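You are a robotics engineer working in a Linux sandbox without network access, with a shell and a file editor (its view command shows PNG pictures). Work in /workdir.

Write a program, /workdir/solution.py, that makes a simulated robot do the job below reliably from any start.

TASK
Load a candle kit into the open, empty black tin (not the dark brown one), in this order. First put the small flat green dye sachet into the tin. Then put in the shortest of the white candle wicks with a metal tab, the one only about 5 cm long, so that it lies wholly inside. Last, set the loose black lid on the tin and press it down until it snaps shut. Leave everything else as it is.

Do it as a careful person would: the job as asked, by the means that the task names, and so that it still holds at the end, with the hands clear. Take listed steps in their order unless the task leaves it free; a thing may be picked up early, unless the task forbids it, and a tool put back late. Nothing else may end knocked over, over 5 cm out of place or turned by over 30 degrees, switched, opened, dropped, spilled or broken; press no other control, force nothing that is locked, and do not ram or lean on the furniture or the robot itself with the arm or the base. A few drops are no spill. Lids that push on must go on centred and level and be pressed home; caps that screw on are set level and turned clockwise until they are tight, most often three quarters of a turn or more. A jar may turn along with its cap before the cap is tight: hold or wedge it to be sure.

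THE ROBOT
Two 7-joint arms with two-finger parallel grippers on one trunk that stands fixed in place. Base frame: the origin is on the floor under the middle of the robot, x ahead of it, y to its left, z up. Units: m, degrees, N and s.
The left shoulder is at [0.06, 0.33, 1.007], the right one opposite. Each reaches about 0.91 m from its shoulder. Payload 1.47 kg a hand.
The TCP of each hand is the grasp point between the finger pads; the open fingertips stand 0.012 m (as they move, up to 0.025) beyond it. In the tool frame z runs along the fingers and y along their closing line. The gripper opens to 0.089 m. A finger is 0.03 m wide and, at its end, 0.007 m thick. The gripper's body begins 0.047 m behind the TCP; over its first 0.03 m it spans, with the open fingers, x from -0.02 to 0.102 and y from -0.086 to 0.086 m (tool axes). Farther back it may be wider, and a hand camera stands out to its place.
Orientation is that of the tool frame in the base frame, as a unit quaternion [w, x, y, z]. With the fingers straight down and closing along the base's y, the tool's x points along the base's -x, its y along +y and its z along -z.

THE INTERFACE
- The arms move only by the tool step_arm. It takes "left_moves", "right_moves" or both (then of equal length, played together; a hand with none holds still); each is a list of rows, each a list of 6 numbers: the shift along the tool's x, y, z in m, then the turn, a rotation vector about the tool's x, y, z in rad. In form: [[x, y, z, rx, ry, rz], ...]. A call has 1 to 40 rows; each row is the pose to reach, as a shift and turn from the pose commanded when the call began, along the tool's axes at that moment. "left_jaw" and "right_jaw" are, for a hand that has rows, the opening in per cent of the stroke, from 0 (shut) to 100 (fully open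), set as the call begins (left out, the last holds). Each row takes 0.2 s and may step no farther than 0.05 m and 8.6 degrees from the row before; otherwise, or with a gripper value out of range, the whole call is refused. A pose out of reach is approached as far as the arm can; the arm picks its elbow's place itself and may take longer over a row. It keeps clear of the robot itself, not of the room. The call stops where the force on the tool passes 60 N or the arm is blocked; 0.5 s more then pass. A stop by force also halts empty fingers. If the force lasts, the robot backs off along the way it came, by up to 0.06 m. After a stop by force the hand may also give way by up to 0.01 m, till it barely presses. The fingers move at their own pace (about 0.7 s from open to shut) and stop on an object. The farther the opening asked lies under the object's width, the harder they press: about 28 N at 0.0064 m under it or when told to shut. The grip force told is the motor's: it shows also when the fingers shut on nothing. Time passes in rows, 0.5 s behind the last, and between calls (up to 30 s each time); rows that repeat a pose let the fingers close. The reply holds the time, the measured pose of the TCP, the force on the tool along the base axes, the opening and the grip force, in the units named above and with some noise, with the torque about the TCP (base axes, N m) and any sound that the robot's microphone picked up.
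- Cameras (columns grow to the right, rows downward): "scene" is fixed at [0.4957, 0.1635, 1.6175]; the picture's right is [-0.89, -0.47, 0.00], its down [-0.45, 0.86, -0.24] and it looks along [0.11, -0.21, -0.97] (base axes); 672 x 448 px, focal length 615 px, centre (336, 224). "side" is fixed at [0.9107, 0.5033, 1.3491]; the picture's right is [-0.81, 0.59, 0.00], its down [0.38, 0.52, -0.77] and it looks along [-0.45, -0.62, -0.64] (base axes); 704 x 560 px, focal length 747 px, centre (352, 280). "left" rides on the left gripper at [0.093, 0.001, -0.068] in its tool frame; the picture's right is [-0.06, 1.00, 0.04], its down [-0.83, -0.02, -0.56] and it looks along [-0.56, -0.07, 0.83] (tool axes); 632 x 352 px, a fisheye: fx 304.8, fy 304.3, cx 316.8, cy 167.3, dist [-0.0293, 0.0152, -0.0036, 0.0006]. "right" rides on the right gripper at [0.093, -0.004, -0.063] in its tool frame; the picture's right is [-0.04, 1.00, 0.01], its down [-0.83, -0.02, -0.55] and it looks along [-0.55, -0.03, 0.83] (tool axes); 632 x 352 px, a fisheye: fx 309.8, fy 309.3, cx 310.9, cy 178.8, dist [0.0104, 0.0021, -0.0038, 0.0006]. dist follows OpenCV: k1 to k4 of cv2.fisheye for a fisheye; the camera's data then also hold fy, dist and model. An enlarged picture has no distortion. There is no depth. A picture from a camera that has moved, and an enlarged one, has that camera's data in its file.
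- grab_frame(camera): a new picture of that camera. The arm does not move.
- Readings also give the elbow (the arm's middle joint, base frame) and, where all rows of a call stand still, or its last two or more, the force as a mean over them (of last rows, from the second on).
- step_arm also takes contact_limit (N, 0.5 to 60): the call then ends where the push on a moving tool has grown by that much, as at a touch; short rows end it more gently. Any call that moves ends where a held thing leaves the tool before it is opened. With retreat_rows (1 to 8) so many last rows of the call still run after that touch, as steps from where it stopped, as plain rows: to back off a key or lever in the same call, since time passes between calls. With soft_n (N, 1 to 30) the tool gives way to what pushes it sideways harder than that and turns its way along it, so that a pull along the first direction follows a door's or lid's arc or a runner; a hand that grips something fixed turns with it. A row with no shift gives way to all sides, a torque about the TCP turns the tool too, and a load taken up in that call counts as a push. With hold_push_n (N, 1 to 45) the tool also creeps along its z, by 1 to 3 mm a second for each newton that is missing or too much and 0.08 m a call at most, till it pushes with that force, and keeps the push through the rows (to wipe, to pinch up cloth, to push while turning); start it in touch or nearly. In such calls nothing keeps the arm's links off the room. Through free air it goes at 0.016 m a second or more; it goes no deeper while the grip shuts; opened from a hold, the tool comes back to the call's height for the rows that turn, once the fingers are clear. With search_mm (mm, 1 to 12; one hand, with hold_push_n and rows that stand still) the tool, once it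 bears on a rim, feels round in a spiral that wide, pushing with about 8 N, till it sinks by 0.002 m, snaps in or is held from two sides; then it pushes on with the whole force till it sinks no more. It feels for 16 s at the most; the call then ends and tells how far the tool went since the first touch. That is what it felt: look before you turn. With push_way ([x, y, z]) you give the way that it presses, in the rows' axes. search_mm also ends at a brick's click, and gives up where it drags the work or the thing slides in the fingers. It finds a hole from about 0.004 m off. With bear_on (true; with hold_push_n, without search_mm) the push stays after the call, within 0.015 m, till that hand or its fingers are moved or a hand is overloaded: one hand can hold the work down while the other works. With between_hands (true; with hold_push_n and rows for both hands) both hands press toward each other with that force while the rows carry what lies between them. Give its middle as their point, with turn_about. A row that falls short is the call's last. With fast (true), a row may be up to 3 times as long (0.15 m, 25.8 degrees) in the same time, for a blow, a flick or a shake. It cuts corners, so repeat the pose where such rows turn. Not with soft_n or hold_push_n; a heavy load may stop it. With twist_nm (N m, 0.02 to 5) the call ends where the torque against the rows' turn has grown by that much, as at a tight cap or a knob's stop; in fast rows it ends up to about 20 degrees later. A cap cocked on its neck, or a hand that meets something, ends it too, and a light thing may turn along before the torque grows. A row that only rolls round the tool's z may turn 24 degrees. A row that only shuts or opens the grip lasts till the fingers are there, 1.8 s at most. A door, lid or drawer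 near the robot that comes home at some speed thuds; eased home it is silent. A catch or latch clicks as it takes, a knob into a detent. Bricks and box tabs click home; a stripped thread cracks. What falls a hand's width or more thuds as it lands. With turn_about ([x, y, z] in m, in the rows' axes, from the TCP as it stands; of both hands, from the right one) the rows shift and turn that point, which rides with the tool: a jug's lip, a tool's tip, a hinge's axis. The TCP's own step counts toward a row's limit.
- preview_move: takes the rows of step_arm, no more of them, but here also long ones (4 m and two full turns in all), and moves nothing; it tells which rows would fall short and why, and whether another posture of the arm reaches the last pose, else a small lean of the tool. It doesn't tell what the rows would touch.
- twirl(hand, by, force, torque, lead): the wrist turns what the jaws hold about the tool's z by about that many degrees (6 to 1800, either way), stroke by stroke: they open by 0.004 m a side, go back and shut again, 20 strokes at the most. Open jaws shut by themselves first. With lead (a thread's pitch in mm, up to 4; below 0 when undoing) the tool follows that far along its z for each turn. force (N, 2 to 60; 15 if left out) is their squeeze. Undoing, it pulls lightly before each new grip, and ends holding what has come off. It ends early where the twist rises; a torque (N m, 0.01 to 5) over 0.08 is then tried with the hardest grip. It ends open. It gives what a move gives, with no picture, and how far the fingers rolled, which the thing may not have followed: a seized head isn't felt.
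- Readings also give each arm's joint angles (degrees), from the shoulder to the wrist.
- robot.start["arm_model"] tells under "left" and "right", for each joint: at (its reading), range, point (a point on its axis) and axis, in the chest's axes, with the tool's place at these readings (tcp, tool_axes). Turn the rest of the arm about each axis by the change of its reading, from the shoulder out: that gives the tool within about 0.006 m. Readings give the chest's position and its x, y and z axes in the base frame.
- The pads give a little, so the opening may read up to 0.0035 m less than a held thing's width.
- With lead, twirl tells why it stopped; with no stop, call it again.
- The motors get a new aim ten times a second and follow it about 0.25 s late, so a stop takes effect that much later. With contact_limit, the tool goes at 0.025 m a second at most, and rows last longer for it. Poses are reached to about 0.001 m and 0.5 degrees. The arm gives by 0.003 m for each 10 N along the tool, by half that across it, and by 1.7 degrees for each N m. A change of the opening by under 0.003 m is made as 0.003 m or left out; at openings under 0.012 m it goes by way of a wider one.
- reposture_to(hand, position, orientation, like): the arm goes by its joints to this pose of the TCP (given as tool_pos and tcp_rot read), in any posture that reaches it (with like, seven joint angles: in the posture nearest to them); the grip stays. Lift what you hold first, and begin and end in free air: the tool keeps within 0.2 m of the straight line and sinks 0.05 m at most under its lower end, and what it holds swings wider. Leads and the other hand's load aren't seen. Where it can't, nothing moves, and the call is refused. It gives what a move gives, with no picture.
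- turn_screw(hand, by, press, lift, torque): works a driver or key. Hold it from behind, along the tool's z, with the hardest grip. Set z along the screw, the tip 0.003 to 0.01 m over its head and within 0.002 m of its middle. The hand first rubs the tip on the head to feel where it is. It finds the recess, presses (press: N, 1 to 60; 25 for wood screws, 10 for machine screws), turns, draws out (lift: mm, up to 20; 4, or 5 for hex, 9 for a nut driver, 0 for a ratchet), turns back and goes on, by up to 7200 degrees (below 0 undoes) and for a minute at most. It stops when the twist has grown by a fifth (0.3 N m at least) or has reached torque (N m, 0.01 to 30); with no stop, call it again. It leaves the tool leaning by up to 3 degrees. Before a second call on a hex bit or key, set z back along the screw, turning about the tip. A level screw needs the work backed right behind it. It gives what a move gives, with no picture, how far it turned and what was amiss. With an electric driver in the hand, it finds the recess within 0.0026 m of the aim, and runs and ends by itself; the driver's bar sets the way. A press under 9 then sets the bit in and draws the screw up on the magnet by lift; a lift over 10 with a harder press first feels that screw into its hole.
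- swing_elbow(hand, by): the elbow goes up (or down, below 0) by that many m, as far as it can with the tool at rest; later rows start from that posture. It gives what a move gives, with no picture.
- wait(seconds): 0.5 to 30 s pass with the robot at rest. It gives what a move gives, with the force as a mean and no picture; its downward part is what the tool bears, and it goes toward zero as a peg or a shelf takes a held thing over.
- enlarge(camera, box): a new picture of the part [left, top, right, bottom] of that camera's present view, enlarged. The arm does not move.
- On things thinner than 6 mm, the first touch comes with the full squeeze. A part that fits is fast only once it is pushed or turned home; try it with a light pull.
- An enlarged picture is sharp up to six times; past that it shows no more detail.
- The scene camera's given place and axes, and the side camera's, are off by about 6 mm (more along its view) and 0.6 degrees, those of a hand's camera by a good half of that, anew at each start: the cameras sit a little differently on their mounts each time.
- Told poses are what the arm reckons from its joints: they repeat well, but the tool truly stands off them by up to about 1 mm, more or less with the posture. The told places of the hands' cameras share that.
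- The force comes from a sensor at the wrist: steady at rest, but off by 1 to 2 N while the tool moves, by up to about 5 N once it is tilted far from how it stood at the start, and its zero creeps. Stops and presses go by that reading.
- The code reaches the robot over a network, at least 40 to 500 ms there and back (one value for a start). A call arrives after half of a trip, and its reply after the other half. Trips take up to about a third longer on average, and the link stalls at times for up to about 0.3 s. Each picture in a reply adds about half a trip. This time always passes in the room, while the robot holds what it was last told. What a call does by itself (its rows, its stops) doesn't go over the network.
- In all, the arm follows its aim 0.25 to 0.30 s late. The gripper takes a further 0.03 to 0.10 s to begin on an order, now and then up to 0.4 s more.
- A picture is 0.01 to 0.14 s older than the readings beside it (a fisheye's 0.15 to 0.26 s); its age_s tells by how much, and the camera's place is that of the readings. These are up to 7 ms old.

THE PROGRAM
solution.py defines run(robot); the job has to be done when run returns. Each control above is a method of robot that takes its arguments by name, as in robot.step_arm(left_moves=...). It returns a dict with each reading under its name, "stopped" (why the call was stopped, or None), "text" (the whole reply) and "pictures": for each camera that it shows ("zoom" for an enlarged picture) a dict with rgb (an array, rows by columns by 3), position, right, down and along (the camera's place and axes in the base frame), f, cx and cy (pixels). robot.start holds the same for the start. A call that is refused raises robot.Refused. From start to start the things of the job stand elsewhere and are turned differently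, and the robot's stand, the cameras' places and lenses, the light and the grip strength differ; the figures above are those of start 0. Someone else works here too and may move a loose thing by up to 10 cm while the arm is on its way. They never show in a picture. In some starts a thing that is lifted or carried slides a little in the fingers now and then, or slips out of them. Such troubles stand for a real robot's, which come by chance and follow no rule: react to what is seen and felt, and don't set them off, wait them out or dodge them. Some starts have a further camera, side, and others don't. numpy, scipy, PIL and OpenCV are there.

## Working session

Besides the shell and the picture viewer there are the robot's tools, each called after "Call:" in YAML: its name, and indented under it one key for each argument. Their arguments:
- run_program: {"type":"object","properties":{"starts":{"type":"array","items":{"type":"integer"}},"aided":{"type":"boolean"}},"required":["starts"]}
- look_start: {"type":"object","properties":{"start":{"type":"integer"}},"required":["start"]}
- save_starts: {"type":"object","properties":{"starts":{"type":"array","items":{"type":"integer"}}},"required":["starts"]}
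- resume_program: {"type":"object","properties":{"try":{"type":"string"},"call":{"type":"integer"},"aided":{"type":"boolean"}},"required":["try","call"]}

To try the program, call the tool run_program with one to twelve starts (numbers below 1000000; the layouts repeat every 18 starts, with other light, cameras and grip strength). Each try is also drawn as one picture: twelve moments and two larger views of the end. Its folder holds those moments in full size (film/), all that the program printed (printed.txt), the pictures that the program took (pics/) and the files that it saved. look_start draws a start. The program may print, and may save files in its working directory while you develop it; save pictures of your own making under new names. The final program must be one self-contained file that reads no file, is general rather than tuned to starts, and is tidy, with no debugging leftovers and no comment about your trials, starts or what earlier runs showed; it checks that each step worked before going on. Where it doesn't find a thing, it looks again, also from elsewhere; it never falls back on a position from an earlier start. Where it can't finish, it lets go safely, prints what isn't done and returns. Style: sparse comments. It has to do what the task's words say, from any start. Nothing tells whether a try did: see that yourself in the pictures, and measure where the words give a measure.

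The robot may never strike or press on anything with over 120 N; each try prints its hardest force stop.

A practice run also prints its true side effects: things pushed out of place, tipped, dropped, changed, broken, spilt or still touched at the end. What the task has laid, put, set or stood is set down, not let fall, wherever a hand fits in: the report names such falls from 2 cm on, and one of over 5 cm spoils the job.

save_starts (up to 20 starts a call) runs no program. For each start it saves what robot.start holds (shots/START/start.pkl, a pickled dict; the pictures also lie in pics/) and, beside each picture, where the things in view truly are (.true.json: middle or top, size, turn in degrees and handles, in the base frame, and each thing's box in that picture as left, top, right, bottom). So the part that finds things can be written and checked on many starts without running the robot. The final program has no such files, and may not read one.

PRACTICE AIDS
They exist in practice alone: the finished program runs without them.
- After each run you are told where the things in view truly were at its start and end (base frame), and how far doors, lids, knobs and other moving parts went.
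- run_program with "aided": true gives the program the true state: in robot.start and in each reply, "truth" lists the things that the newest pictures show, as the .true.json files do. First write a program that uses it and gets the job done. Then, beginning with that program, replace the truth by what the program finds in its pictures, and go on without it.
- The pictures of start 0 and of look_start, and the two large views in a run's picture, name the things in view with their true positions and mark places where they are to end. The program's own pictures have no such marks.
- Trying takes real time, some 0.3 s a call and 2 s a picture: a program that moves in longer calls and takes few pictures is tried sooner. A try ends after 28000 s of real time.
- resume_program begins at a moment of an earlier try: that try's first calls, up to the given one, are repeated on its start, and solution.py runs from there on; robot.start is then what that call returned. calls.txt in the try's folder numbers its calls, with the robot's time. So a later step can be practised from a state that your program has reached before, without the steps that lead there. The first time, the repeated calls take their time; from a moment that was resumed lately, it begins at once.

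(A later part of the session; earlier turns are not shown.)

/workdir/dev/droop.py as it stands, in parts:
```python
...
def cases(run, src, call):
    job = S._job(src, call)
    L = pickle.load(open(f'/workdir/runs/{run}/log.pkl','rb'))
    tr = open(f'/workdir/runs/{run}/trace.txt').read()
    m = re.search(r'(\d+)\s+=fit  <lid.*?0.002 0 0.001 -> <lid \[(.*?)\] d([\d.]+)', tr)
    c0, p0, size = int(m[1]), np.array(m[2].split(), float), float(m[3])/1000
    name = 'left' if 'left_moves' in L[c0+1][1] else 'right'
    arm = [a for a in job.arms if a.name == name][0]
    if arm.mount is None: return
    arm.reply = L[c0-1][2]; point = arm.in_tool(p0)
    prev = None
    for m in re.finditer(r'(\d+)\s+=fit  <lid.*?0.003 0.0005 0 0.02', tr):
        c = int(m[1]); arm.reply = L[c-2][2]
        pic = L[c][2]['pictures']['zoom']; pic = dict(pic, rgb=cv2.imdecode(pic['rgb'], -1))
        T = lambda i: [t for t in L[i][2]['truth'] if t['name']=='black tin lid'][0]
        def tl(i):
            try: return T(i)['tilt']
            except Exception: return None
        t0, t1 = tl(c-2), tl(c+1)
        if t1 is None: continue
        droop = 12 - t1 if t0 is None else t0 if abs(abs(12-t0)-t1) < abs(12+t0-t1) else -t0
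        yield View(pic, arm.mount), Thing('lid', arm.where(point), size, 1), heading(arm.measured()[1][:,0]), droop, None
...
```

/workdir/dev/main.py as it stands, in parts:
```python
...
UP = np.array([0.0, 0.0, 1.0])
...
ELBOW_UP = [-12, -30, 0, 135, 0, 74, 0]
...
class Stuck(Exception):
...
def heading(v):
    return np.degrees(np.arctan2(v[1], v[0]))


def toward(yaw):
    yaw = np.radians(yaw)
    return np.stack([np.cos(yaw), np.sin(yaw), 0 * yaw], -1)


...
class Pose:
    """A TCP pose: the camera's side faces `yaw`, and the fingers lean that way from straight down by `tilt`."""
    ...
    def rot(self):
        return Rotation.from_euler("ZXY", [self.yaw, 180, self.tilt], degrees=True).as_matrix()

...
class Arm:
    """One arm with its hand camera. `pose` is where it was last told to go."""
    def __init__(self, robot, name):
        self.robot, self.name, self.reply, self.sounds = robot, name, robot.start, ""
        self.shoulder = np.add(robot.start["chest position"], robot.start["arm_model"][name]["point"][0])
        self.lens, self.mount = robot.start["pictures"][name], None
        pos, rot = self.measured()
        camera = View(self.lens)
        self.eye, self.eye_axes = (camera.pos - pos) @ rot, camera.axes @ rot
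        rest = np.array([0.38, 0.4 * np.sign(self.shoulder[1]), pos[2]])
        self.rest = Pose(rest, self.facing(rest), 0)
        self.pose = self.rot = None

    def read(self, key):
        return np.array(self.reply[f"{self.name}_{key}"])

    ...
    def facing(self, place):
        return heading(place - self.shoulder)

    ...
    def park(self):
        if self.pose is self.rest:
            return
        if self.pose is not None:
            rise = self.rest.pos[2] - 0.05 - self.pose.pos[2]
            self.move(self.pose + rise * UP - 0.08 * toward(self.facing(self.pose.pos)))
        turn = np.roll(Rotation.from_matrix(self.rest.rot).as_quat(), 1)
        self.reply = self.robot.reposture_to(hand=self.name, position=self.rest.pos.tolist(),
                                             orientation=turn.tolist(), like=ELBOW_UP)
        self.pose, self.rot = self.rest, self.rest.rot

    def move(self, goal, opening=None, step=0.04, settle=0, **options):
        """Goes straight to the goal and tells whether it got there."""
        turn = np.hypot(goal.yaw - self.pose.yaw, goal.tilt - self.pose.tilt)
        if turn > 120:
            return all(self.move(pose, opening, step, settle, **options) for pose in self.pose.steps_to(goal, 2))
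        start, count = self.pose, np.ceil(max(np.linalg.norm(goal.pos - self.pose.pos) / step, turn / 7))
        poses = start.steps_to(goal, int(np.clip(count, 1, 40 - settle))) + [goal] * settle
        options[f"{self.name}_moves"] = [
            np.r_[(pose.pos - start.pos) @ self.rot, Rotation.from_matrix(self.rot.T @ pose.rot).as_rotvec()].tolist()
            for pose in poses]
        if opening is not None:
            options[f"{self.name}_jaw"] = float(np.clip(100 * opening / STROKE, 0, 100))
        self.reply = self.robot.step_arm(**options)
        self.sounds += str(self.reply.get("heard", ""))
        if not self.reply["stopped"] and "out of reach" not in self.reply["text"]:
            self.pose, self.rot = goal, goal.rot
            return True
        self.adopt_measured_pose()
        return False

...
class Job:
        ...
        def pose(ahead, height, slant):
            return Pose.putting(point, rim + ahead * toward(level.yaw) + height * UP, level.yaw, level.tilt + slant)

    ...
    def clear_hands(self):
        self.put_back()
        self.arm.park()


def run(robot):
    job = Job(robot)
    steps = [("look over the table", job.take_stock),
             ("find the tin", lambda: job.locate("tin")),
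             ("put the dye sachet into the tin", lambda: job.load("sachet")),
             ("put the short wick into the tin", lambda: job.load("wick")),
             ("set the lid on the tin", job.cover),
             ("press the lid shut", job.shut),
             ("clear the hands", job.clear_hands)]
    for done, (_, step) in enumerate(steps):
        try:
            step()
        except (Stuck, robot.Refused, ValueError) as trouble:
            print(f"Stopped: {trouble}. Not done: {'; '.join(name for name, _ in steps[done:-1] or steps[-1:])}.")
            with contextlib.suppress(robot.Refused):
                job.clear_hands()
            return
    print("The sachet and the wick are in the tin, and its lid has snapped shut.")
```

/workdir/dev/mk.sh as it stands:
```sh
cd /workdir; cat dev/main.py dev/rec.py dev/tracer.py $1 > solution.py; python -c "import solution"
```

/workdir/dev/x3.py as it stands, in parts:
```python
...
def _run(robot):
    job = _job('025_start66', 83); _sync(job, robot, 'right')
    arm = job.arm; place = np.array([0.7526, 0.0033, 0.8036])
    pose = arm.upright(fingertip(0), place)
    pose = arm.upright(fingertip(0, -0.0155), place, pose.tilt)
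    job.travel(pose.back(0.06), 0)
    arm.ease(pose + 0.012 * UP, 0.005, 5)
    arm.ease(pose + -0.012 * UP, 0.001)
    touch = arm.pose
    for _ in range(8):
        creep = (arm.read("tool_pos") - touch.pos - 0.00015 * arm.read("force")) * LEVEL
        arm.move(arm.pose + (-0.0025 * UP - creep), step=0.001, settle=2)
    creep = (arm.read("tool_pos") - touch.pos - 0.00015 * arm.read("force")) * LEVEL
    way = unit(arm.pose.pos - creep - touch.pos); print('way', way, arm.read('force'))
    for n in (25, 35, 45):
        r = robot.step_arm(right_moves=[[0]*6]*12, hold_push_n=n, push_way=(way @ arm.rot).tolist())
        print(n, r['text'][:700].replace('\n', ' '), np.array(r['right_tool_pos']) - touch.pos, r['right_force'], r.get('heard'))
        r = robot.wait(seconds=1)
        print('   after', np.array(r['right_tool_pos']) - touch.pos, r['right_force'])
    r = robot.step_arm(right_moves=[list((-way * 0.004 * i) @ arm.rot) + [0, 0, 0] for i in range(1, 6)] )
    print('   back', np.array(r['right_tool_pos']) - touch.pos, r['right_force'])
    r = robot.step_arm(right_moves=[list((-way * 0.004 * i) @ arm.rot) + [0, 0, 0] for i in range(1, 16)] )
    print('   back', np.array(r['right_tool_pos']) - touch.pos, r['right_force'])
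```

```bash
cd /workdir; python - <<'E'
s=open('dev/main.py').read()
old=s[s.index("        if self.pose is not None:\n            rise"):s.index("    def move(self, goal")]
new='''        rise = self.rest.pos[2] - 0.05 - self.pose.pos[2]
        if rise > 0:
            self.move(self.pose + rise * UP - 0.08 * toward(self.facing(self.pose.pos)))
        turn = np.roll(Rotation.from_matrix(self.rest.rot).as_quat(), 1)
        for _ in range(4):
            with contextlib.suppress(self.robot.Refused):
                self.reply = self.robot.reposture_to(hand=self.name, position=self.rest.pos.tolist(),
                                                     orientation=turn.tolist(), like=ELBOW_UP)
                self.pose, self.rot = self.rest, self.rest.rot
                return
            self.move(self.pose + (self.rest.pos - self.pose.pos) / 2)
            self.reply = self.robot.swing_elbow(hand=self.name, by=0.15)
        raise Stuck(f"the {self.name} arm found no way to its resting place")

'''
s=s.replace(old,new)
s=s.replace("        self.pose = self.rot = None\n","        self.pose, self.rot = Pose(pos, heading(rot[:, 0]), 0), rot\n")
s=s.replace("            with contextlib.suppress(robot.Refused):\n                job.clear_hands()","            with contextlib.suppress(Stuck, robot.Refused):\n                job.clear_hands()")
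open('dev/main.py','w').write(s)
E
diff dev/main_057.py dev/main.py
cat > dev/x14.py <<'E'

def run(robot):
    class P:
        Refused = robot.Refused
        start = robot.start
        def __getattr__(self, name):
            def call(**k):
                hand = k.get('hand') or ('left' if 'left_moves' in k else 'right')
                try:
                    r = getattr(robot, name)(**k)
                except robot.Refused as e:
                    print('   ', name, 'REFUSED', e); raise
                print('   ', name, hand, np.round(r[hand + '_tool_pos'], 3), np.round(r[hand + '_joint angles']).astype(int), r['stopped'])
                return r
            return call
    p = P()
    arms = [Arm(p, 'left'), Arm(p, 'right')]
    for arm in arms:
        print('first park'); arm.park()
    for arm in arms:
        s = np.sign(arm.shoulder[1])
        for pos, by, turn in (((0.55, 0.28 * s, 0.95), -0.1, 0), ((0.65, 0.2 * s, 0.95), -0.2, 80), ((0.6, 0.45 * s, 0.95), -0.15, -90)):
            print('trial', arm.name, pos, by)
            pos = np.array(pos)
            arm.move(Pose(pos, arm.facing(pos) + turn, 10))
            try:
                p.swing_elbow(hand=arm.name, by=by)
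                arm.park()
            except Exception as e:
                print('FAILED', repr(e))
E
cat dev/main.py dev/x14.py > solution.py
```

```text
481c481
<         self.pose = self.rot = None
---
>         self.pose, self.rot = Pose(pos, heading(rot[:, 0]), 0), rot
520,521c520,521
<         if self.pose is not None:
<             rise = self.rest.pos[2] - 0.05 - self.pose.pos[2]
---
>         rise = self.rest.pos[2] - 0.05 - self.pose.pos[2]
>         if rise > 0:
524,526c524,532
<         self.reply = self.robot.reposture_to(hand=self.name, position=self.rest.pos.tolist(),
<                                              orientation=turn.tolist(), like=ELBOW_UP)
<         self.pose, self.rot = self.rest, self.rest.rot
---
>         for _ in range(4):
>             with contextlib.suppress(self.robot.Refused):
>                 self.reply = self.robot.reposture_to(hand=self.name, position=self.rest.pos.tolist(),
>                                                      orientation=turn.tolist(), like=ELBOW_UP)
>                 self.pose, self.rot = self.rest, self.rest.rot
>                 return
>             self.move(self.pose + (self.rest.pos - self.pose.pos) / 2)
>             self.reply = self.robot.swing_elbow(hand=self.name, by=0.15)
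>         raise Stuck(f"the {self.name} arm found no way to its resting place")
1171c1177
<             with contextlib.suppress(robot.Refused):
---
>             with contextlib.suppress(Stuck, robot.Refused):
```

Call:
run_program:
  starts: [132]
  aided: true

```text
start 132: the program ran to its end; ended at 63 s after 26 calls; force stops 0; side effects: none; picture: runs/061_start132/film.png
truly, at the start (base frame, m): green dye sachet middle [0.532, 0.024, 0.68], turned 109.0 degrees; black tin middle [0.564, -0.059, 0.696], turned 28.0 degrees; very short tabbed candle wick middle [0.629, 0.009, 0.683], turned 0.0 degrees; scale unit key middle [0.621, 0.284, 0.7], slid to -0.0 (shut 0.0, open 0.001); scale tare key middle [0.626, 0.302, 0.7], slid to -0.0 (shut 0.0, open 0.001); scale power key middle [0.631, 0.32, 0.7], slid to -0.0 (shut 0.0, open 0.001); white kitchen scale middle [0.704, 0.313, 0.696], turned -107.0 degrees; dark blue rag middle [0.63, -0.239, 0.686], its own corners [[0.55, -0.181, 0.682], [0.593, -0.168, 0.683], [0.718, -0.246, 0.682], [0.697, -0.203, 0.682]], 55% lying open; white paper serviette middle [0.69, 0.137, 0.681], its own corners [[0.628, 0.167, 0.68], [0.635, 0.173, 0.68], [0.751, 0.172, 0.681], [0.743, 0.177, 0.68]], 53% lying open; wick sticker middle [0.768, 0.1, 0.68], turned -89.0 degrees; waxy gold tin middle [0.777, -0.271, 0.698], turned -131.0 degrees; black tin lid middle [0.729, -0.128, 0.685], turned -109.0 degrees; wooden craft stick middle [0.834, 0.068, 0.736], turned -149.0 degrees; wooden craft stick middle [0.839, 0.039, 0.735], turned 138.0 degrees; wooden craft stick middle [0.811, -0.004, 0.733], turned -138.0 degrees; probe sheath middle [0.808, -0.2, 0.686], turned 88.0 degrees
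truly, at the end (base frame, m): green dye sachet middle [0.532, 0.024, 0.68], turned 109.0 degrees; black tin middle [0.564, -0.059, 0.696], turned 28.0 degrees; very short tabbed candle wick middle [0.629, 0.009, 0.683], turned 0.0 degrees; scale power key middle [0.631, 0.32, 0.7], slid to -0.0 (shut 0.0, open 0.001); scale tare key middle [0.626, 0.302, 0.7], slid to -0.0 (shut 0.0, open 0.001); scale unit key middle [0.621, 0.284, 0.7], slid to -0.0 (shut 0.0, open 0.001); dark blue rag middle [0.63, -0.239, 0.686], its own corners [[0.55, -0.181, 0.682], [0.593, -0.168, 0.683], [0.718, -0.246, 0.682], [0.697, -0.203, 0.682]], 55% lying open; white kitchen scale middle [0.704, 0.313, 0.696], turned -107.0 degrees; crumpled tissue middle [0.702, 0.532, 0.691]
truly, parts that move: scale unit key slides from 0 (shut) to 1 (open) mm: -0 at the start, -0 to -0 on the way, -0 at the end; scale tare key slides from 0 (shut) to 1 (open) mm: -0 at the start, -0 to -0 on the way, -0 at the end; scale power key slides from 0 (shut) to 1 (open) mm: -0 at the start, -0 to -0 on the way, -0 at the end; book cover turns from 0 (shut) to 178 (open) degrees: -0 at the start, -0 to -0 on the way, -0 at the end; front pages turns from 0 (shut) to 175 (open) degrees: -0 at the start, -0 to -0 on the way, -0 at the end
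first park
    reposture_to left [0.38  0.4   0.925] [-30 -26  16 148   9  57  -7] None
first park
    reposture_to REFUSED it found no way there; nothing moved
    step_arm right [ 0.446 -0.339  0.963] [-103   46  116  131  -41   77 -147] None
    swing_elbow right [ 0.447 -0.339  0.963] [-140   20  142  133  -14   63 -170] None
    reposture_to right [ 0.38  -0.4    0.962] [-21 -28   8 144   4  64  -4] None
trial left (0.55, np.float64(0.28), 0.95) -0.1
    step_arm left [0.55 0.28 0.95] [-22  -2  28 124   1  47   0] None
    swing_elbow left [0.55 0.28 0.95] [-92 -51  79 120  57  71 -39] None
    reposture_to left [0.38  0.4   0.924] [-28 -26  15 148   8  57  -7] None
trial left (0.65, np.float64(0.2), 0.95) -0.2
    step_arm left [0.65 0.2  0.95] [ -8  29  32  85 -26  71  97] None
    swing_elbow left [0.65  0.201 0.95 ] [ -26   90  120   81 -105  124  116] None
    reposture_to left [0.38  0.4   0.925] [-29 -26  15 148   8  57  -7] None
trial left (0.6, np.float64(0.45), 0.95) -0.15
    step_arm left [0.6   0.451 0.95 ] [-25  18  10  98   8  66 -97] None
    swing_elbow left [0.6   0.45  0.951] [-75  68  97  94 -59  89 -56] None
    reposture_to REFUSED it found no way there; nothing moved
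    step_arm left [0.489 0.425 0.938] [-96  70 107 121 -57  86 -49] None
    swing_elbow left [0.49  0.425 0.937] [-108   30  100  125  -22   62  -74] None
    reposture_to left [0.38  0.4   0.925] [-29 -26  16 148   8  57  -6] None
trial right (0.55, np.float64(-0.28), 0.95) -0.1
    step_arm right [ 0.551 -0.279  0.95 ] [-13  -1  18 124   1  47   0] None
    swing_elbow right [ 0.55 -0.28  0.95] [-91 -48  80 120  55  69 -38] None
    reposture_to right [ 0.38  -0.4    0.963] [-21 -28   8 144   4  64  -4] None
trial right (0.65, np.float64(-0.2), 0.95) -0.2
    step_arm right [ 0.65 -0.2   0.95] [ -4  27  17  86   3  66 -83] None
    swing_elbow right [ 0.65  -0.201  0.95 ] [-36  87 114  80 -83 107 -45] None
    reposture_to right [ 0.38  -0.4    0.963] [-21 -28   8 144   4  64  -3] None
trial right (0.6, np.float64(-0.45), 0.95) -0.15
    step_arm right [ 0.6   -0.449  0.95 ] [-23  18  16  98 -16  67 102] None
    swing_elbow right [ 0.6   -0.451  0.95 ] [-66  68 100  92 -75 104 132] None
    reposture_to right [ 0.38  -0.4    0.963] [-21 -28   8 144   4  64  -4] None
```

```bash
cd /workdir; cp dev/main.py dev/main_062.py; cp dev/main.py solution.py; python -c "import solution"; awk 'length>120' solution.py | wc -l
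```

```text
0
```

Call:
run_program:
  starts: [132]

```text
start 132: the program ran to its end; ended at 205 s after 114 calls; force stops 1, the hardest at 60 N; side effects: none; picture: runs/062_start132/film.png
truly, at the start (base frame, m): green dye sachet middle [0.532, 0.024, 0.68], turned 109.0 degrees; black tin middle [0.564, -0.059, 0.696], turned 28.0 degrees; very short tabbed candle wick middle [0.629, 0.009, 0.683], turned 0.0 degrees; scale unit key middle [0.621, 0.284, 0.7], slid to -0.0 (shut 0.0, open 0.001); scale tare key middle [0.626, 0.302, 0.7], slid to -0.0 (shut 0.0, open 0.001); scale power key middle [0.631, 0.32, 0.7], slid to -0.0 (shut 0.0, open 0.001); white kitchen scale middle [0.704, 0.313, 0.696], turned -107.0 degrees; dark blue rag middle [0.63, -0.239, 0.686], its own corners [[0.55, -0.181, 0.682], [0.593, -0.168, 0.683], [0.718, -0.246, 0.682], [0.697, -0.203, 0.682]], 55% lying open; white paper serviette middle [0.69, 0.137, 0.681], its own corners [[0.628, 0.167, 0.68], [0.635, 0.173, 0.68], [0.751, 0.172, 0.681], [0.743, 0.177, 0.68]], 53% lying open; wick sticker middle [0.768, 0.1, 0.68], turned -89.0 degrees; waxy gold tin middle [0.777, -0.271, 0.698], turned -131.0 degrees; black tin lid middle [0.729, -0.128, 0.685], turned -109.0 degrees; wooden craft stick middle [0.834, 0.068, 0.736], turned -149.0 degrees; wooden craft stick middle [0.839, 0.039, 0.735], turned 138.0 degrees; wooden craft stick middle [0.811, -0.004, 0.733], turned -138.0 degrees; probe sheath middle [0.808, -0.2, 0.686], turned 88.0 degrees
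truly, at the end (base frame, m): green dye sachet middle [0.562, -0.061, 0.684], turned 120.0 degrees; black tin middle [0.562, -0.06, 0.696], turned 30.0 degrees; very short tabbed candle wick middle [0.567, -0.062, 0.687], turned 28.0 degrees; scale power key middle [0.631, 0.32, 0.7], slid to -0.0 (shut 0.0, open 0.001); scale tare key middle [0.626, 0.302, 0.7], slid to -0.0 (shut 0.0, open 0.001); scale unit key middle [0.621, 0.284, 0.7], slid to -0.0 (shut 0.0, open 0.001); dark blue rag middle [0.63, -0.239, 0.686], its own corners [[0.55, -0.181, 0.682], [0.593, -0.168, 0.683], [0.718, -0.246, 0.682], [0.697, -0.203, 0.682]], 55% lying open; white kitchen scale middle [0.704, 0.313, 0.696], turned -107.0 degrees; crumpled tissue middle [0.702, 0.532, 0.691]
truly, parts that move: scale unit key slides from 0 (shut) to 1 (open) mm: -0 at the start, -0 to -0 on the way, -0 at the end; scale tare key slides from 0 (shut) to 1 (open) mm: -0 at the start, -0 to -0 on the way, -0 at the end; scale power key slides from 0 (shut) to 1 (open) mm: -0 at the start, -0 to -0 on the way, -0 at the end; lighter button slides from 0 (shut) to 4 (open) mm: -0 at the start, -0 to -0 on the way, -0 at the end; thermometer power key slides from 0 (shut) to 1 (open) mm: -0 at the start, -0 to -0 on the way, -0 at the end; thermometer unit key slides from 0 (shut) to 1 (open) mm: -0 at the start, -0 to -0 on the way, -0 at the end
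The sachet and the wick are in the tin, and its lid has snapped shut.
```

Call:
run_program:
  starts: [141,142,143,144,145,146,147,148,149,150,151,152]

```text
start 141: the program ran to its end; ended at 248 s after 135 calls; force stops 0; side effects: none; picture: runs/063_start141/film.png
truly, at the start (base frame, m): green dye sachet middle [0.672, 0.014, 0.772], turned -169.0 degrees; black tin middle [0.635, -0.168, 0.79], turned 13.0 degrees; very short tabbed candle wick middle [0.544, -0.155, 0.775], turned -14.0 degrees; dark blue rag middle [0.636, -0.305, 0.778], its own corners [[0.544, -0.239, 0.774], [0.594, -0.223, 0.775], [0.737, -0.313, 0.774], [0.712, -0.263, 0.774]], 55% lying open; scale unit key middle [0.658, 0.218, 0.794], slid to -0.0 (shut 0.0, open 0.001); scale tare key middle [0.658, 0.239, 0.794], slid to -0.0 (shut 0.0, open 0.001); scale power key middle [0.659, 0.26, 0.794], slid to -0.0 (shut 0.0, open 0.001); white paper serviette middle [0.706, 0.125, 0.773], its own corners [[0.635, 0.16, 0.771], [0.644, 0.167, 0.772], [0.775, 0.165, 0.772], [0.766, 0.171, 0.772]], 53% lying open
truly, at the end (base frame, m): green dye sachet middle [0.635, -0.167, 0.776], turned -157.0 degrees; black tin middle [0.631, -0.166, 0.79], turned 13.0 degrees; very short tabbed candle wick middle [0.636, -0.166, 0.78], turned 16.0 degrees; dark blue rag middle [0.636, -0.305, 0.778], its own corners [[0.544, -0.239, 0.774], [0.594, -0.223, 0.775], [0.737, -0.313, 0.774], [0.712, -0.263, 0.774]], 55% lying open; scale power key middle [0.659, 0.26, 0.794], slid to -0.0 (shut 0.0, open 0.001); scale tare key middle [0.658, 0.239, 0.794], slid to -0.0 (shut 0.0, open 0.001); scale unit key middle [0.658, 0.218, 0.794], slid to -0.0 (shut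 0.0, open 0.001); black tin lid middle [0.631, -0.166, 0.805], turned -116.0 degrees
truly, parts that move: scale unit key slides from 0 (shut) to 1 (open) mm: -0 at the start, -0 to -0 on the way, -0 at the end; scale tare key slides from 0 (shut) to 1 (open) mm: -0 at the start, -0 to -0 on the way, -0 at the end; scale power key slides from 0 (shut) to 1 (open) mm: -0 at the start, -0 to -0 on the way, -0 at the end; thermometer unit key slides from 0 (shut) to 1 (open) mm: -0 at the start, -0 to -0 on the way, -0 at the end; lighter button slides from 0 (shut) to 4 (open) mm: -0 at the start, -0 to -0 on the way, -0 at the end; thermometer power key slides from 0 (shut) to 1 (open) mm: -0 at the start, -0 to -0 on the way, -0 at the end
The sachet and the wick are in the tin, and its lid has snapped shut.

start 142: the program ran to its end; ended at 296 s after 145 calls; force stops 0; side effects: none; picture: runs/063_start142/film.png
truly, at the start (base frame, m): green dye sachet middle [0.611, 0.194, 0.796], turned 82.0 degrees; black tin middle [0.507, 0.011, 0.814], turned 101.0 degrees; very short tabbed candle wick middle [0.674, 0.134, 0.799], turned 64.0 degrees; dark blue rag middle [0.675, -0.162, 0.803], its own corners [[0.57, -0.114, 0.798], [0.617, -0.089, 0.799], [0.776, -0.15, 0.798], [0.742, -0.106, 0.798]], 55% lying open; scale unit key middle [0.521, 0.409, 0.819], slid to -0.0 (shut 0.0, open 0.001); scale tare key middle [0.524, 0.43, 0.819], slid to -0.0 (shut 0.0, open 0.001); scale power key middle [0.527, 0.451, 0.819], slid to -0.0 (shut 0.0, open 0.001); white paper serviette middle [0.659, 0.279, 0.797], its own corners [[0.582, 0.3, 0.796], [0.589, 0.308, 0.796], [0.72, 0.332, 0.797], [0.71, 0.337, 0.796]], 53% lying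 open; black tin lid middle [0.75, -0.019, 0.802], turned -111.0 degrees; white kitchen scale middle [0.612, 0.456, 0.814], turned -98.0 degrees
truly, at the end (base frame, m): green dye sachet middle [0.507, 0.014, 0.801], turned 55.0 degrees; black tin middle [0.508, 0.011, 0.814], turned 102.0 degrees; very short tabbed candle wick middle [0.509, 0.007, 0.804], turned -39.0 degrees; scale unit key middle [0.521, 0.409, 0.819], slid to -0.0 (shut 0.0, open 0.001); scale tare key middle [0.524, 0.43, 0.819], slid to -0.0 (shut 0.0, open 0.001); scale power key middle [0.527, 0.451, 0.819], slid to -0.0 (shut 0.0, open 0.001); white kitchen scale middle [0.612, 0.456, 0.814], turned -98.0 degrees; white paper serviette middle [0.659, 0.279, 0.797], its own corners [[0.582, 0.3, 0.796], [0.589, 0.308, 0.796], [0.72, 0.332, 0.797], [0.71, 0.337, 0.796]], 53% lying open; dark blue rag middle [0.675, -0.162, 0.803], its own corners [[0.57, -0.114, 0.798], [0.617, -0.089, 0.799], [0.776, -0.15, 0.798], [0.742, -0.106, 0.798]], 55% lying open
truly, parts that move: scale unit key slides from 0 (shut) to 1 (open) mm: -0 at the start, -0 to -0 on the way, -0 at the end; scale tare key slides from 0 (shut) to 1 (open) mm: -0 at the start, -0 to -0 on the way, -0 at the end; scale power key slides from 0 (shut) to 1 (open) mm: -0 at the start, -0 to -0 on the way, -0 at the end; thermometer power key slides from 0 (shut) to 1 (open) mm: -0 at the start, -0 to -0 on the way, -0 at the end; thermometer unit key slides from 0 (shut) to 1 (open) mm: -0 at the start, -0 to -0 on the way, -0 at the end; lighter button slides from 0 (shut) to 4 (open) mm: -0 at the start, -0 to -0 on the way, -0 at the end
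The sachet and the wick are in the tin, and its lid has snapped shut.

start 143: the program ran to its end; ended at 286 s after 158 calls; force stops 0; side effects: none; picture: runs/063_start143/film.png
truly, at the start (base frame, m): green dye sachet middle [0.629, -0.162, 0.694], turned 25.0 degrees; black tin middle [0.696, -0.072, 0.71], turned 160.0 degrees; very short tabbed candle wick middle [0.624, 0.052, 0.696], turned -119.0 degrees; scale unit key middle [0.637, 0.239, 0.714], slid to -0.0 (shut 0.0, open 0.001); scale tare key middle [0.638, 0.258, 0.714], slid to -0.0 (shut 0.0, open 0.001); scale power key middle [0.639, 0.277, 0.714], slid to -0.0 (shut 0.0, open 0.001); dark blue rag middle [0.67, -0.287, 0.699], its own corners [[0.585, -0.231, 0.695], [0.629, -0.215, 0.696], [0.759, -0.29, 0.695], [0.736, -0.246, 0.695]], 55% lying open; white paper serviette middle [0.715, 0.101, 0.695], its own corners [[0.65, 0.129, 0.693], [0.658, 0.136, 0.693], [0.775, 0.139, 0.694], [0.767, 0.144, 0.694]], 53% lying open; white kitchen scale middle [0.713, 0.287, 0.709], turned -94.0 degrees; wick sticker middle [0.799, 0.08, 0.693], turned -154.0 degrees; wooden craft stick middle [0.865, 0.036, 0.751], turned -146.0 degrees; wooden craft stick middle [0.845, -0.038, 0.748], turned -136.0 degrees; waxy gold tin middle [0.816, -0.31, 0.712], turned -121.0 degrees; wooden craft stick middle [0.872, 0.007, 0.749], turned 140.0 degrees; black tin lid middle [0.77, -0.175, 0.698], turned -129.0 degrees; purple wax bowl middle [0.872, -0.012, 0.72], turned -23.0 degrees
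truly, at the end (base frame, m): green dye sachet middle [0.695, -0.07, 0.697], turned 61.0 degrees; black tin middle [0.693, -0.074, 0.71], turned 161.0 degrees; very short tabbed candle wick middle [0.697, -0.065, 0.7], turned 146.0 degrees; scale power key middle [0.639, 0.277, 0.714], slid to -0.0 (shut 0.0, open 0.001); scale tare key middle [0.638, 0.258, 0.714], slid to -0.0 (shut 0.0, open 0.001); scale unit key middle [0.637, 0.239, 0.714], slid to -0.0 (shut 0.0, open 0.001); dark blue rag middle [0.67, -0.287, 0.699], its own corners [[0.585, -0.231, 0.695], [0.629, -0.215, 0.696], [0.759, -0.29, 0.695], [0.736, -0.246, 0.695]], 55% lying open; crumpled tissue middle [0.71, 0.505, 0.705]; white kitchen scale middle [0.713, 0.287, 0.709], turned -94.0 degrees
truly, parts that move: scale unit key slides from 0 (shut) to 1 (open) mm: -0 at the start, -0 to -0 on the way, -0 at the end; scale tare key slides from 0 (shut) to 1 (open) mm: -0 at the start, -0 to -0 on the way, -0 at the end; scale power key slides from 0 (shut) to 1 (open) mm: -0 at the start, -0 to -0 on the way, -0 at the end; lighter button slides from 0 (shut) to 4 (open) mm: -0 at the start, -0 to -0 on the way, -0 at the end; thermometer power key slides from 0 (shut) to 1 (open) mm: -0 at the start, -0 to -0 on the way, -0 at the end; thermometer unit key slides from 0 (shut) to 1 (open) mm: -0 at the start, -0 to -0 on the way, -0 at the end
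The sachet and the wick are in the tin, and its lid has snapped shut.

start 144: the program ran to its end; ended at 271 s after 145 calls; force stops 0; side effects: none; picture: runs/063_start144/film.png
truly, at the start (base frame, m): green dye sachet middle [0.754, 0.102, 0.721], turned -76.0 degrees; black tin middle [0.584, 0.111, 0.738], turned -15.0 degrees; very short tabbed candle wick middle [0.631, -0.064, 0.724], turned 131.0 degrees; scale unit key middle [0.638, 0.307, 0.742], slid to -0.0 (shut 0.0, open 0.001); scale tare key middle [0.637, 0.327, 0.742], slid to -0.0 (shut 0.0, open 0.001); scale power key middle [0.637, 0.346, 0.742], slid to -0.0 (shut 0.0, open 0.001); white paper serviette middle [0.711, 0.222, 0.722], its own corners [[0.642, 0.245, 0.721], [0.649, 0.253, 0.721], [0.769, 0.266, 0.722], [0.76, 0.271, 0.721]], 53% lying open; dark blue rag middle [0.699, -0.179, 0.727], its own corners [[0.607, -0.13, 0.723], [0.651, -0.11, 0.724], [0.792, -0.174, 0.723], [0.764, -0.132, 0.723]], 55% lying open; white kitchen scale middle [0.713, 0.363, 0.737], turned -89.0 degrees
truly, at the end (base frame, m): green dye sachet middle [0.581, 0.11, 0.725], turned -114.0 degrees; black tin middle [0.582, 0.11, 0.738], turned -17.0 degrees; very short tabbed candle wick middle [0.583, 0.113, 0.728], turned 154.0 degrees; scale power key middle [0.637, 0.346, 0.742], slid to -0.0 (shut 0.0, open 0.001); scale tare key middle [0.637, 0.327, 0.742], slid to -0.0 (shut 0.0, open 0.001); scale unit key middle [0.638, 0.307, 0.742], slid to -0.0 (shut 0.0, open 0.001); white kitchen scale middle [0.713, 0.363, 0.737], turned -89.0 degrees; black tin lid middle [0.582, 0.11, 0.752], turned -46.0 degrees
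truly, parts that move: scale unit key slides from 0 (shut) to 1 (open) mm: -0 at the start, -0 to -0 on the way, -0 at the end; scale tare key slides from 0 (shut) to 1 (open) mm: -0 at the start, -0 to -0 on the way, -0 at the end; scale power key slides from 0 (shut) to 1 (open) mm: -0 at the start, -0 to -0 on the way, -0 at the end; lighter button slides from 0 (shut) to 4 (open) mm: -0 at the start, -0 to -0 on the way, -0 at the end; thermometer power key slides from 0 (shut) to 1 (open) mm: -0 at the start, -0 to -0 on the way, -0 at the end; thermometer unit key slides from 0 (shut) to 1 (open) mm: -0 at the start, -0 to -0 on the way, -0 at the end
The sachet and the wick are in the tin, and its lid has snapped shut.

start 145: the program ran to its end; ended at 432 s after 208 calls; force stops 0; side effects: none; picture: runs/063_start145/film.png
truly, at the start (base frame, m): green dye sachet middle [0.685, -0.086, 0.706], turned 53.0 degrees; black tin middle [0.618, 0.0, 0.722], turned 108.0 degrees; very short tabbed candle wick middle [0.644, 0.109, 0.708], turned -51.0 degrees; scale unit key middle [0.639, 0.28, 0.726], slid to -0.0 (shut 0.0, open 0.001); scale tare key middle [0.635, 0.299, 0.726], slid to -0.0 (shut 0.0, open 0.001); scale power key middle [0.631, 0.317, 0.726], slid to -0.0 (shut 0.0, open 0.001); white paper serviette middle [0.717, 0.2, 0.707], its own corners [[0.648, 0.221, 0.705], [0.655, 0.228, 0.706], [0.774, 0.245, 0.706], [0.765, 0.249, 0.706]], 53% lying open; white kitchen scale middle [0.701, 0.348, 0.722], turned -78.0 degrees; dark blue rag middle [0.714, -0.198, 0.712], its own corners [[0.622, -0.151, 0.707], [0.665, -0.13, 0.708], [0.806, -0.191, 0.707], [0.777, -0.15, 0.707]], 55% lying open; wick sticker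 middle [0.805, 0.189, 0.705], turned -90.0 degrees
truly, at the end (base frame, m): green dye sachet middle [0.687, -0.025, 0.71], turned 60.0 degrees; black tin middle [0.688, -0.025, 0.722], turned 103.0 degrees; very short tabbed candle wick middle [0.687, -0.03, 0.713], turned -30.0 degrees; scale power key middle [0.631, 0.317, 0.726], slid to -0.0 (shut 0.0, open 0.001); scale tare key middle [0.635, 0.299, 0.726], slid to -0.0 (shut 0.0, open 0.001); scale unit key middle [0.639, 0.28, 0.726], slid to -0.0 (shut 0.0, open 0.001); white kitchen scale middle [0.701, 0.348, 0.722], turned -78.0 degrees; crumpled tissue middle [0.666, 0.608, 0.717]
truly, parts that move: scale unit key slides from 0 (shut) to 1 (open) mm: -0 at the start, -0 to -0 on the way, -0 at the end; scale tare key slides from 0 (shut) to 1 (open) mm: -0 at the start, -0 to -0 on the way, -0 at the end; scale power key slides from 0 (shut) to 1 (open) mm: -0 at the start, -0 to -0 on the way, -0 at the end; thermometer power key slides from 0 (shut) to 1 (open) mm: -0 at the start, -0 to -0 on the way, -0 at the end; thermometer unit key slides from 0 (shut) to 1 (open) mm: -0 at the start, -0 to -0 on the way, -0 at the end; lighter button slides from 0 (shut) to 4 (open) mm: -0 at the start, -0 to -0 on the way, -0 at the end
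The sachet and the wick are in the tin, and its lid has snapped shut.

start 146: the program ran to its end; ended at 327 s after 152 calls; force stops 0; side effects: none; picture: runs/063_start146/film.png
truly, at the start (base frame, m): green dye sachet middle [0.684, -0.02, 0.768], turned 29.0 degrees; black tin middle [0.665, -0.13, 0.785], turned 48.0 degrees; very short tabbed candle wick middle [0.622, 0.077, 0.77], turned 2.0 degrees
truly, at the end (base frame, m): green dye sachet middle [0.663, -0.129, 0.772], turned 53.0 degrees; black tin middle [0.662, -0.132, 0.785], turned 48.0 degrees; very short tabbed candle wick middle [0.666, -0.133, 0.775], turned 17.0 degrees
truly, parts that move: thermometer power key slides from 0 (shut) to 1 (open) mm: -0 at the start, -0 to -0 on the way, -0 at the end; thermometer unit key slides from 0 (shut) to 1 (open) mm: -0 at the start, -0 to -0 on the way, -0 at the end; scale unit key slides from 0 (shut) to 1 (open) mm: -0 at the start, -0 to -0 on the way, -0 at the end; scale tare key slides from 0 (shut) to 1 (open) mm: -0 at the start, -0 to -0 on the way, -0 at the end; scale power key slides from 0 (shut) to 1 (open) mm: -0 at the start, -0 to -0 on the way, -0 at the end; lighter button slides from 0 (shut) to 4 (open) mm: -0 at the start, -0 to -0 on the way, -0 at the end
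The sachet and the wick are in the tin, and its lid has snapped shut.

start 147: the program ran to its end; ended at 216 s after 116 calls; force stops 0; side effects: none; picture: runs/063_start147/film.png
truly, at the start (base frame, m): green dye sachet middle [0.645, -0.024, 0.692], turned -54.0 degrees; black tin middle [0.565, -0.063, 0.708], turned 107.0 degrees; very short tabbed candle wick middle [0.559, 0.025, 0.694], turned 28.0 degrees; dark blue rag middle [0.663, -0.182, 0.697], its own corners [[0.574, -0.135, 0.693], [0.616, -0.115, 0.694], [0.752, -0.177, 0.693], [0.725, -0.136, 0.693]], 55% lying open; scale unit key middle [0.595, 0.299, 0.712], slid to -0.0 (shut 0.0, open 0.001); scale tare key middle [0.595, 0.318, 0.712], slid to -0.0 (shut 0.0, open 0.001); waxy gold tin middle [0.821, -0.195, 0.71], turned -92.0 degrees; scale power key middle [0.596, 0.337, 0.712], slid to -0.0 (shut 0.0, open 0.001); black tin lid middle [0.746, -0.065, 0.696], turned -123.0 degrees; white paper serviette middle [0.674, 0.207, 0.693], its own corners [[0.606, 0.229, 0.691], [0.613, 0.236, 0.692], [0.73, 0.249, 0.692], [0.721, 0.254, 0.692]], 53% lying open; probe sheath middle [0.838, -0.119, 0.697], turned 96.0 degrees; white kitchen scale middle [0.669, 0.35, 0.707], turned -91.0 degrees; thermometer unit key middle [0.832, -0.046, 0.704], slid to -0.0 (shut 0.0, open 0.001); gold tin lid middle [0.919, -0.138, 0.728], turned -101.0 degrees; wick sticker middle [0.769, 0.192, 0.691], turned -136.0 degrees; probe thermometer middle [0.834, -0.062, 0.697], turned 121.0 degrees
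truly, at the end (base frame, m): green dye sachet middle [0.562, -0.065, 0.696], turned -58.0 degrees; black tin middle [0.563, -0.064, 0.708], turned 111.0 degrees; very short tabbed candle wick middle [0.564, -0.067, 0.699], turned 18.0 degrees; scale power key middle [0.596, 0.337, 0.712], slid to -0.0 (shut 0.0, open 0.001); scale tare key middle [0.595, 0.318, 0.712], slid to -0.0 (shut 0.0, open 0.001); scale unit key middle [0.595, 0.299, 0.712], slid to -0.0 (shut 0.0, open 0.001); white kitchen scale middle [0.669, 0.35, 0.707], turned -91.0 degrees; crumpled tissue middle [0.632, 0.608, 0.703]
truly, parts that move: scale unit key slides from 0 (shut) to 1 (open) mm: -0 at the start, -0 to -0 on the way, -0 at the end; scale tare key slides from 0 (shut) to 1 (open) mm: -0 at the start, -0 to -0 on the way, -0 at the end; scale power key slides from 0 (shut) to 1 (open) mm: -0 at the start, -0 to -0 on the way, -0 at the end; thermometer unit key slides from 0 (shut) to 1 (open) mm: -0 at the start, -0 to -0 on the way, -0 at the end; thermometer power key slides from 0 (shut) to 1 (open) mm: -0 at the start, -0 to -0 on the way, -0 at the end; lighter button slides from 0 (shut) to 4 (open) mm: -0 at the start, -0 to -0 on the way, -0 at the end
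The sachet and the wick are in the tin, and its lid has snapped shut.

start 148: the program ran to its end; ended at 232 s after 127 calls; force stops 0; side effects: none; picture: runs/063_start148/film.png
truly, at the start (base frame, m): green dye sachet middle [0.649, -0.047, 0.694], turned 17.0 degrees; black tin middle [0.611, 0.065, 0.709], turned -68.0 degrees; very short tabbed candle wick middle [0.632, -0.095, 0.696], turned -3.0 degrees; scale unit key middle [0.642, 0.248, 0.713], slid to -0.0 (shut 0.0, open 0.001); scale tare key middle [0.641, 0.267, 0.713], slid to -0.0 (shut 0.0, open 0.001); scale power key middle [0.64, 0.286, 0.713], slid to -0.0 (shut 0.0, open 0.001); white kitchen scale middle [0.712, 0.303, 0.709], turned -88.0 degrees; white paper serviette middle [0.736, 0.166, 0.695], its own corners [[0.67, 0.19, 0.693], [0.677, 0.196, 0.693], [0.792, 0.207, 0.694], [0.784, 0.212, 0.694]], 53% lying open; dark blue rag middle [0.715, -0.218, 0.699], its own corners [[0.628, -0.169, 0.695], [0.67, -0.15, 0.696], [0.804, -0.215, 0.695], [0.778, -0.174, 0.695]], 55% lying open
truly, at the end (base frame, m): green dye sachet middle [0.611, 0.063, 0.697], turned 34.0 degrees; black tin middle [0.613, 0.065, 0.709], turned -69.0 degrees; very short tabbed candle wick middle [0.617, 0.064, 0.7], turned 34.0 degrees; scale power key middle [0.64, 0.286, 0.713], slid to -0.0 (shut 0.0, open 0.001); scale tare key middle [0.641, 0.267, 0.713], slid to -0.0 (shut 0.0, open 0.001); scale unit key middle [0.642, 0.248, 0.713], slid to -0.0 (shut 0.0, open 0.001); white kitchen scale middle [0.712, 0.303, 0.709], turned -88.0 degrees
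truly, parts that move: scale unit key slides from 0 (shut) to 1 (open) mm: -0 at the start, -0 to -0 on the way, -0 at the end; scale tare key slides from 0 (shut) to 1 (open) mm: -0 at the start, -0 to -0 on the way, -0 at the end; scale power key slides from 0 (shut) to 1 (open) mm: -0 at the start, -0 to -0 on the way, -0 at the end; thermometer unit key slides from 0 (shut) to 1 (open) mm: -0 at the start, -0 to -0 on the way, -0 at the end; thermometer power key slides from 0 (shut) to 1 (open) mm: -0 at the start, -0 to -0 on the way, -0 at the end; lighter button slides from 0 (shut) to 4 (open) mm: -0 at the start, -0 to -0 on the way, -0 at the end
The sachet and the wick are in the tin, and its lid has snapped shut.

start 149: the program ran to its end; ended at 278 s after 142 calls; force stops 0; side effects: none; picture: runs/063_start149/film.png
truly, at the start (base frame, m): green dye sachet middle [0.622, 0.064, 0.678], turned -63.0 degrees; black tin middle [0.583, -0.041, 0.693], turned 41.0 degrees; very short tabbed candle wick middle [0.646, 0.109, 0.68], turned 81.0 degrees; scale power key middle [0.671, 0.247, 0.697], slid to -0.0 (shut 0.0, open 0.001); scale tare key middle [0.676, 0.229, 0.697], slid to -0.0 (shut 0.0, open 0.001); scale unit key middle [0.682, 0.212, 0.697], slid to -0.0 (shut 0.0, open 0.001); dark blue rag middle [0.68, -0.267, 0.683], its own corners [[0.598, -0.21, 0.679], [0.641, -0.196, 0.68], [0.767, -0.272, 0.679], [0.745, -0.229, 0.679]], 55% lying open
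truly, at the end (base frame, m): green dye sachet middle [0.576, -0.037, 0.681], turned -70.0 degrees; black tin middle [0.579, -0.041, 0.693], turned 36.0 degrees; very short tabbed candle wick middle [0.583, -0.036, 0.684], turned 108.0 degrees
truly, parts that move: scale power key slides from 0 (shut) to 1 (open) mm: -0 at the start, -0 to -0 on the way, -0 at the end; scale tare key slides from 0 (shut) to 1 (open) mm: -0 at the start, -0 to -0 on the way, -0 at the end; scale unit key slides from 0 (shut) to 1 (open) mm: -0 at the start, -0 to -0 on the way, -0 at the end; thermometer power key slides from 0 (shut) to 1 (open) mm: -0 at the start, -0 to -0 on the way, -0 at the end; thermometer unit key slides from 0 (shut) to 1 (open) mm: -0 at the start, -0 to -0 on the way, -0 at the end
The sachet and the wick are in the tin, and its lid has snapped shut.

start 150: the program ran to its end; ended at 214 s after 114 calls; force stops 0; side effects: none; picture: runs/063_start150/film.png
truly, at the start (base frame, m): green dye sachet middle [0.532, 0.024, 0.68], turned 109.0 degrees; black tin middle [0.564, -0.059, 0.696], turned 28.0 degrees; very short tabbed candle wick middle [0.629, 0.009, 0.683], turned 0.0 degrees; dark blue rag middle [0.63, -0.239, 0.686], its own corners [[0.55, -0.181, 0.682], [0.593, -0.168, 0.683], [0.718, -0.246, 0.682], [0.697, -0.203, 0.682]], 55% lying open; scale unit key middle [0.621, 0.284, 0.7], slid to -0.0 (shut 0.0, open 0.001); scale tare key middle [0.626, 0.302, 0.7], slid to -0.0 (shut 0.0, open 0.001); scale power key middle [0.631, 0.32, 0.7], slid to -0.0 (shut 0.0, open 0.001); white paper serviette middle [0.69, 0.137, 0.681], its own corners [[0.628, 0.167, 0.68], [0.635, 0.173, 0.68], [0.751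, 0.172, 0.681], [0.743, 0.177, 0.68]], 53% lying open; black tin lid middle [0.729, -0.128, 0.685], turned -109.0 degrees; white kitchen scale middle [0.704, 0.313, 0.696], turned -107.0 degrees
truly, at the end (base frame, m): green dye sachet middle [0.562, -0.066, 0.684], turned 113.0 degrees; black tin middle [0.561, -0.061, 0.696], turned 21.0 degrees; very short tabbed candle wick middle [0.564, -0.063, 0.687], turned 20.0 degrees; scale power key middle [0.631, 0.32, 0.7], slid to -0.0 (shut 0.0, open 0.001); scale tare key middle [0.626, 0.302, 0.7], slid to -0.0 (shut 0.0, open 0.001); scale unit key middle [0.621, 0.284, 0.7], slid to -0.0 (shut 0.0, open 0.001); dark blue rag middle [0.63, -0.239, 0.686], its own corners [[0.55, -0.181, 0.682], [0.593, -0.168, 0.683], [0.718, -0.246, 0.682], [0.697, -0.203, 0.682]], 55% lying open
truly, parts that move: scale unit key slides from 0 (shut) to 1 (open) mm: -0 at the start, -0 to -0 on the way, -0 at the end; scale tare key slides from 0 (shut) to 1 (open) mm: -0 at the start, -0 to -0 on the way, -0 at the end; scale power key slides from 0 (shut) to 1 (open) mm: -0 at the start, -0 to -0 on the way, -0 at the end; lighter button slides from 0 (shut) to 4 (open) mm: -0 at the start, -0 to -0 on the way, -0 at the end; thermometer power key slides from 0 (shut) to 1 (open) mm: -0 at the start, -0 to -0 on the way, -0 at the end; thermometer unit key slides from 0 (shut) to 1 (open) mm: -0 at the start, -0 to -0 on the way, -0 at the end
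The sachet and the wick are in the tin, and its lid has snapped shut.

start 151: the program ran to its end; ended at 229 s after 120 calls; force stops 0; side effects: none; picture: runs/063_start151/film.png
truly, at the start (base frame, m): green dye sachet middle [0.711, 0.171, 0.723], turned -12.0 degrees; black tin middle [0.615, 0.136, 0.739], turned 81.0 degrees; very short tabbed candle wick middle [0.595, 0.057, 0.725], turned 110.0 degrees; scale unit key middle [0.613, 0.377, 0.743], slid to -0.0 (shut 0.0, open 0.001); scale tare key middle [0.617, 0.396, 0.743], slid to -0.0 (shut 0.0, open 0.001); scale power key middle [0.622, 0.415, 0.743], slid to -0.0 (shut 0.0, open 0.001); dark blue rag middle [0.719, -0.143, 0.729], its own corners [[0.626, -0.096, 0.724], [0.669, -0.075, 0.725], [0.811, -0.136, 0.724], [0.782, -0.094, 0.724]], 55% lying open; white paper serviette middle [0.72, 0.259, 0.724], its own corners [[0.65, 0.28, 0.722], [0.657, 0.287, 0.723], [0.777, 0.304, 0.723], [0.768, 0.309, 0.723]], 53% lying open; white kitchen scale middle [0.699, 0.411, 0.739], turned -104.0 degrees
truly, at the end (base frame, m): green dye sachet middle [0.614, 0.134, 0.727], turned -22.0 degrees; black tin middle [0.615, 0.136, 0.739], turned 77.0 degrees; very short tabbed candle wick middle [0.613, 0.135, 0.729], turned 158.0 degrees; scale unit key middle [0.613, 0.377, 0.743], slid to -0.0 (shut 0.0, open 0.001); scale tare key middle [0.617, 0.396, 0.743], slid to -0.0 (shut 0.0, open 0.001); scale power key middle [0.622, 0.415, 0.743], slid to -0.0 (shut 0.0, open 0.001); white kitchen scale middle [0.699, 0.411, 0.739], turned -104.0 degrees; black tin lid middle [0.615, 0.136, 0.753], turned -132.0 degrees
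truly, parts that move: scale unit key slides from 0 (shut) to 1 (open) mm: -0 at the start, -0 to -0 on the way, -0 at the end; scale tare key slides from 0 (shut) to 1 (open) mm: -0 at the start, -0 to -0 on the way, -0 at the end; scale power key slides from 0 (shut) to 1 (open) mm: -0 at the start, -0 to -0 on the way, -0 at the end; thermometer power key slides from 0 (shut) to 1 (open) mm: -0 at the start, -0 to -0 on the way, -0 at the end; lighter button slides from 0 (shut) to 4 (open) mm: -0 at the start, -0 to -0 on the way, -0 at the end; thermometer unit key slides from 0 (shut) to 1 (open) mm: -0 at the start, -0 to -0 on the way, -0 at the end
The sachet and the wick are in the tin, and its lid has snapped shut.

start 152: the program ran to its end; ended at 339 s after 169 calls; force stops 0; side effects: none; picture: runs/063_start152/film.png
truly, at the start (base frame, m): green dye sachet middle [0.672, 0.149, 0.767], turned -96.0 degrees; black tin middle [0.617, -0.015, 0.784], turned -75.0 degrees; very short tabbed candle wick middle [0.579, 0.259, 0.769], turned 115.0 degrees; scale unit key middle [0.63, 0.389, 0.789], slid to -0.0 (shut 0.0, open 0.001); scale tare key middle [0.623, 0.409, 0.789], slid to -0.0 (shut 0.0, open 0.001); scale power key middle [0.617, 0.428, 0.789], slid to -0.0 (shut 0.0, open 0.001); white paper serviette middle [0.705, 0.298, 0.768], its own corners [[0.629, 0.317, 0.766], [0.635, 0.326, 0.767], [0.763, 0.35, 0.767], [0.753, 0.355, 0.767]], 53% lying open; white kitchen scale middle [0.69, 0.468, 0.784], turned -73.0 degrees; wick sticker middle [0.795, 0.293, 0.766], turned -53.0 degrees; wooden craft stick middle [0.871, 0.171, 0.826], turned -126.0 degrees; wooden craft stick middle [0.88, 0.255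, 0.83], turned -137.0 degrees
truly, at the end (base frame, m): green dye sachet middle [0.622, -0.032, 0.771], turned -111.0 degrees; black tin middle [0.624, -0.035, 0.784], turned -64.0 degrees; very short tabbed candle wick middle [0.623, -0.033, 0.774], turned 151.0 degrees; scale power key middle [0.617, 0.428, 0.789], slid to -0.0 (shut 0.0, open 0.001); scale tare key middle [0.623, 0.409, 0.789], slid to -0.0 (shut 0.0, open 0.001); scale unit key middle [0.63, 0.389, 0.789], slid to -0.0 (shut 0.0, open 0.001); white kitchen scale middle [0.69, 0.468, 0.784], turned -73.0 degrees; white paper serviette middle [0.705, 0.298, 0.768], its own corners [[0.629, 0.317, 0.766], [0.635, 0.326, 0.767], [0.763, 0.35, 0.767], [0.753, 0.355, 0.767]], 53% lying open
truly, parts that move: scale unit key slides from 0 (shut) to 1 (open) mm: -0 at the start, -0 to -0 on the way, -0 at the end; scale tare key slides from 0 (shut) to 1 (open) mm: -0 at the start, -0 to -0 on the way, -0 at the end; scale power key slides from 0 (shut) to 1 (open) mm: -0 at the start, -0 to -0 on the way, -0 at the end; thermometer power key slides from 0 (shut) to 1 (open) mm: -0 at the start, -0 to -0 on the way, -0 at the end; thermometer unit key slides from 0 (shut) to 1 (open) mm: -0 at the start, -0 to -0 on the way, -0 at the end; lighter button slides from 0 (shut) to 4 (open) mm: -0 at the start, -0 to -0 on the way, -0 at the end
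The sachet and the wick are in the tin, and its lid has snapped shut.
```

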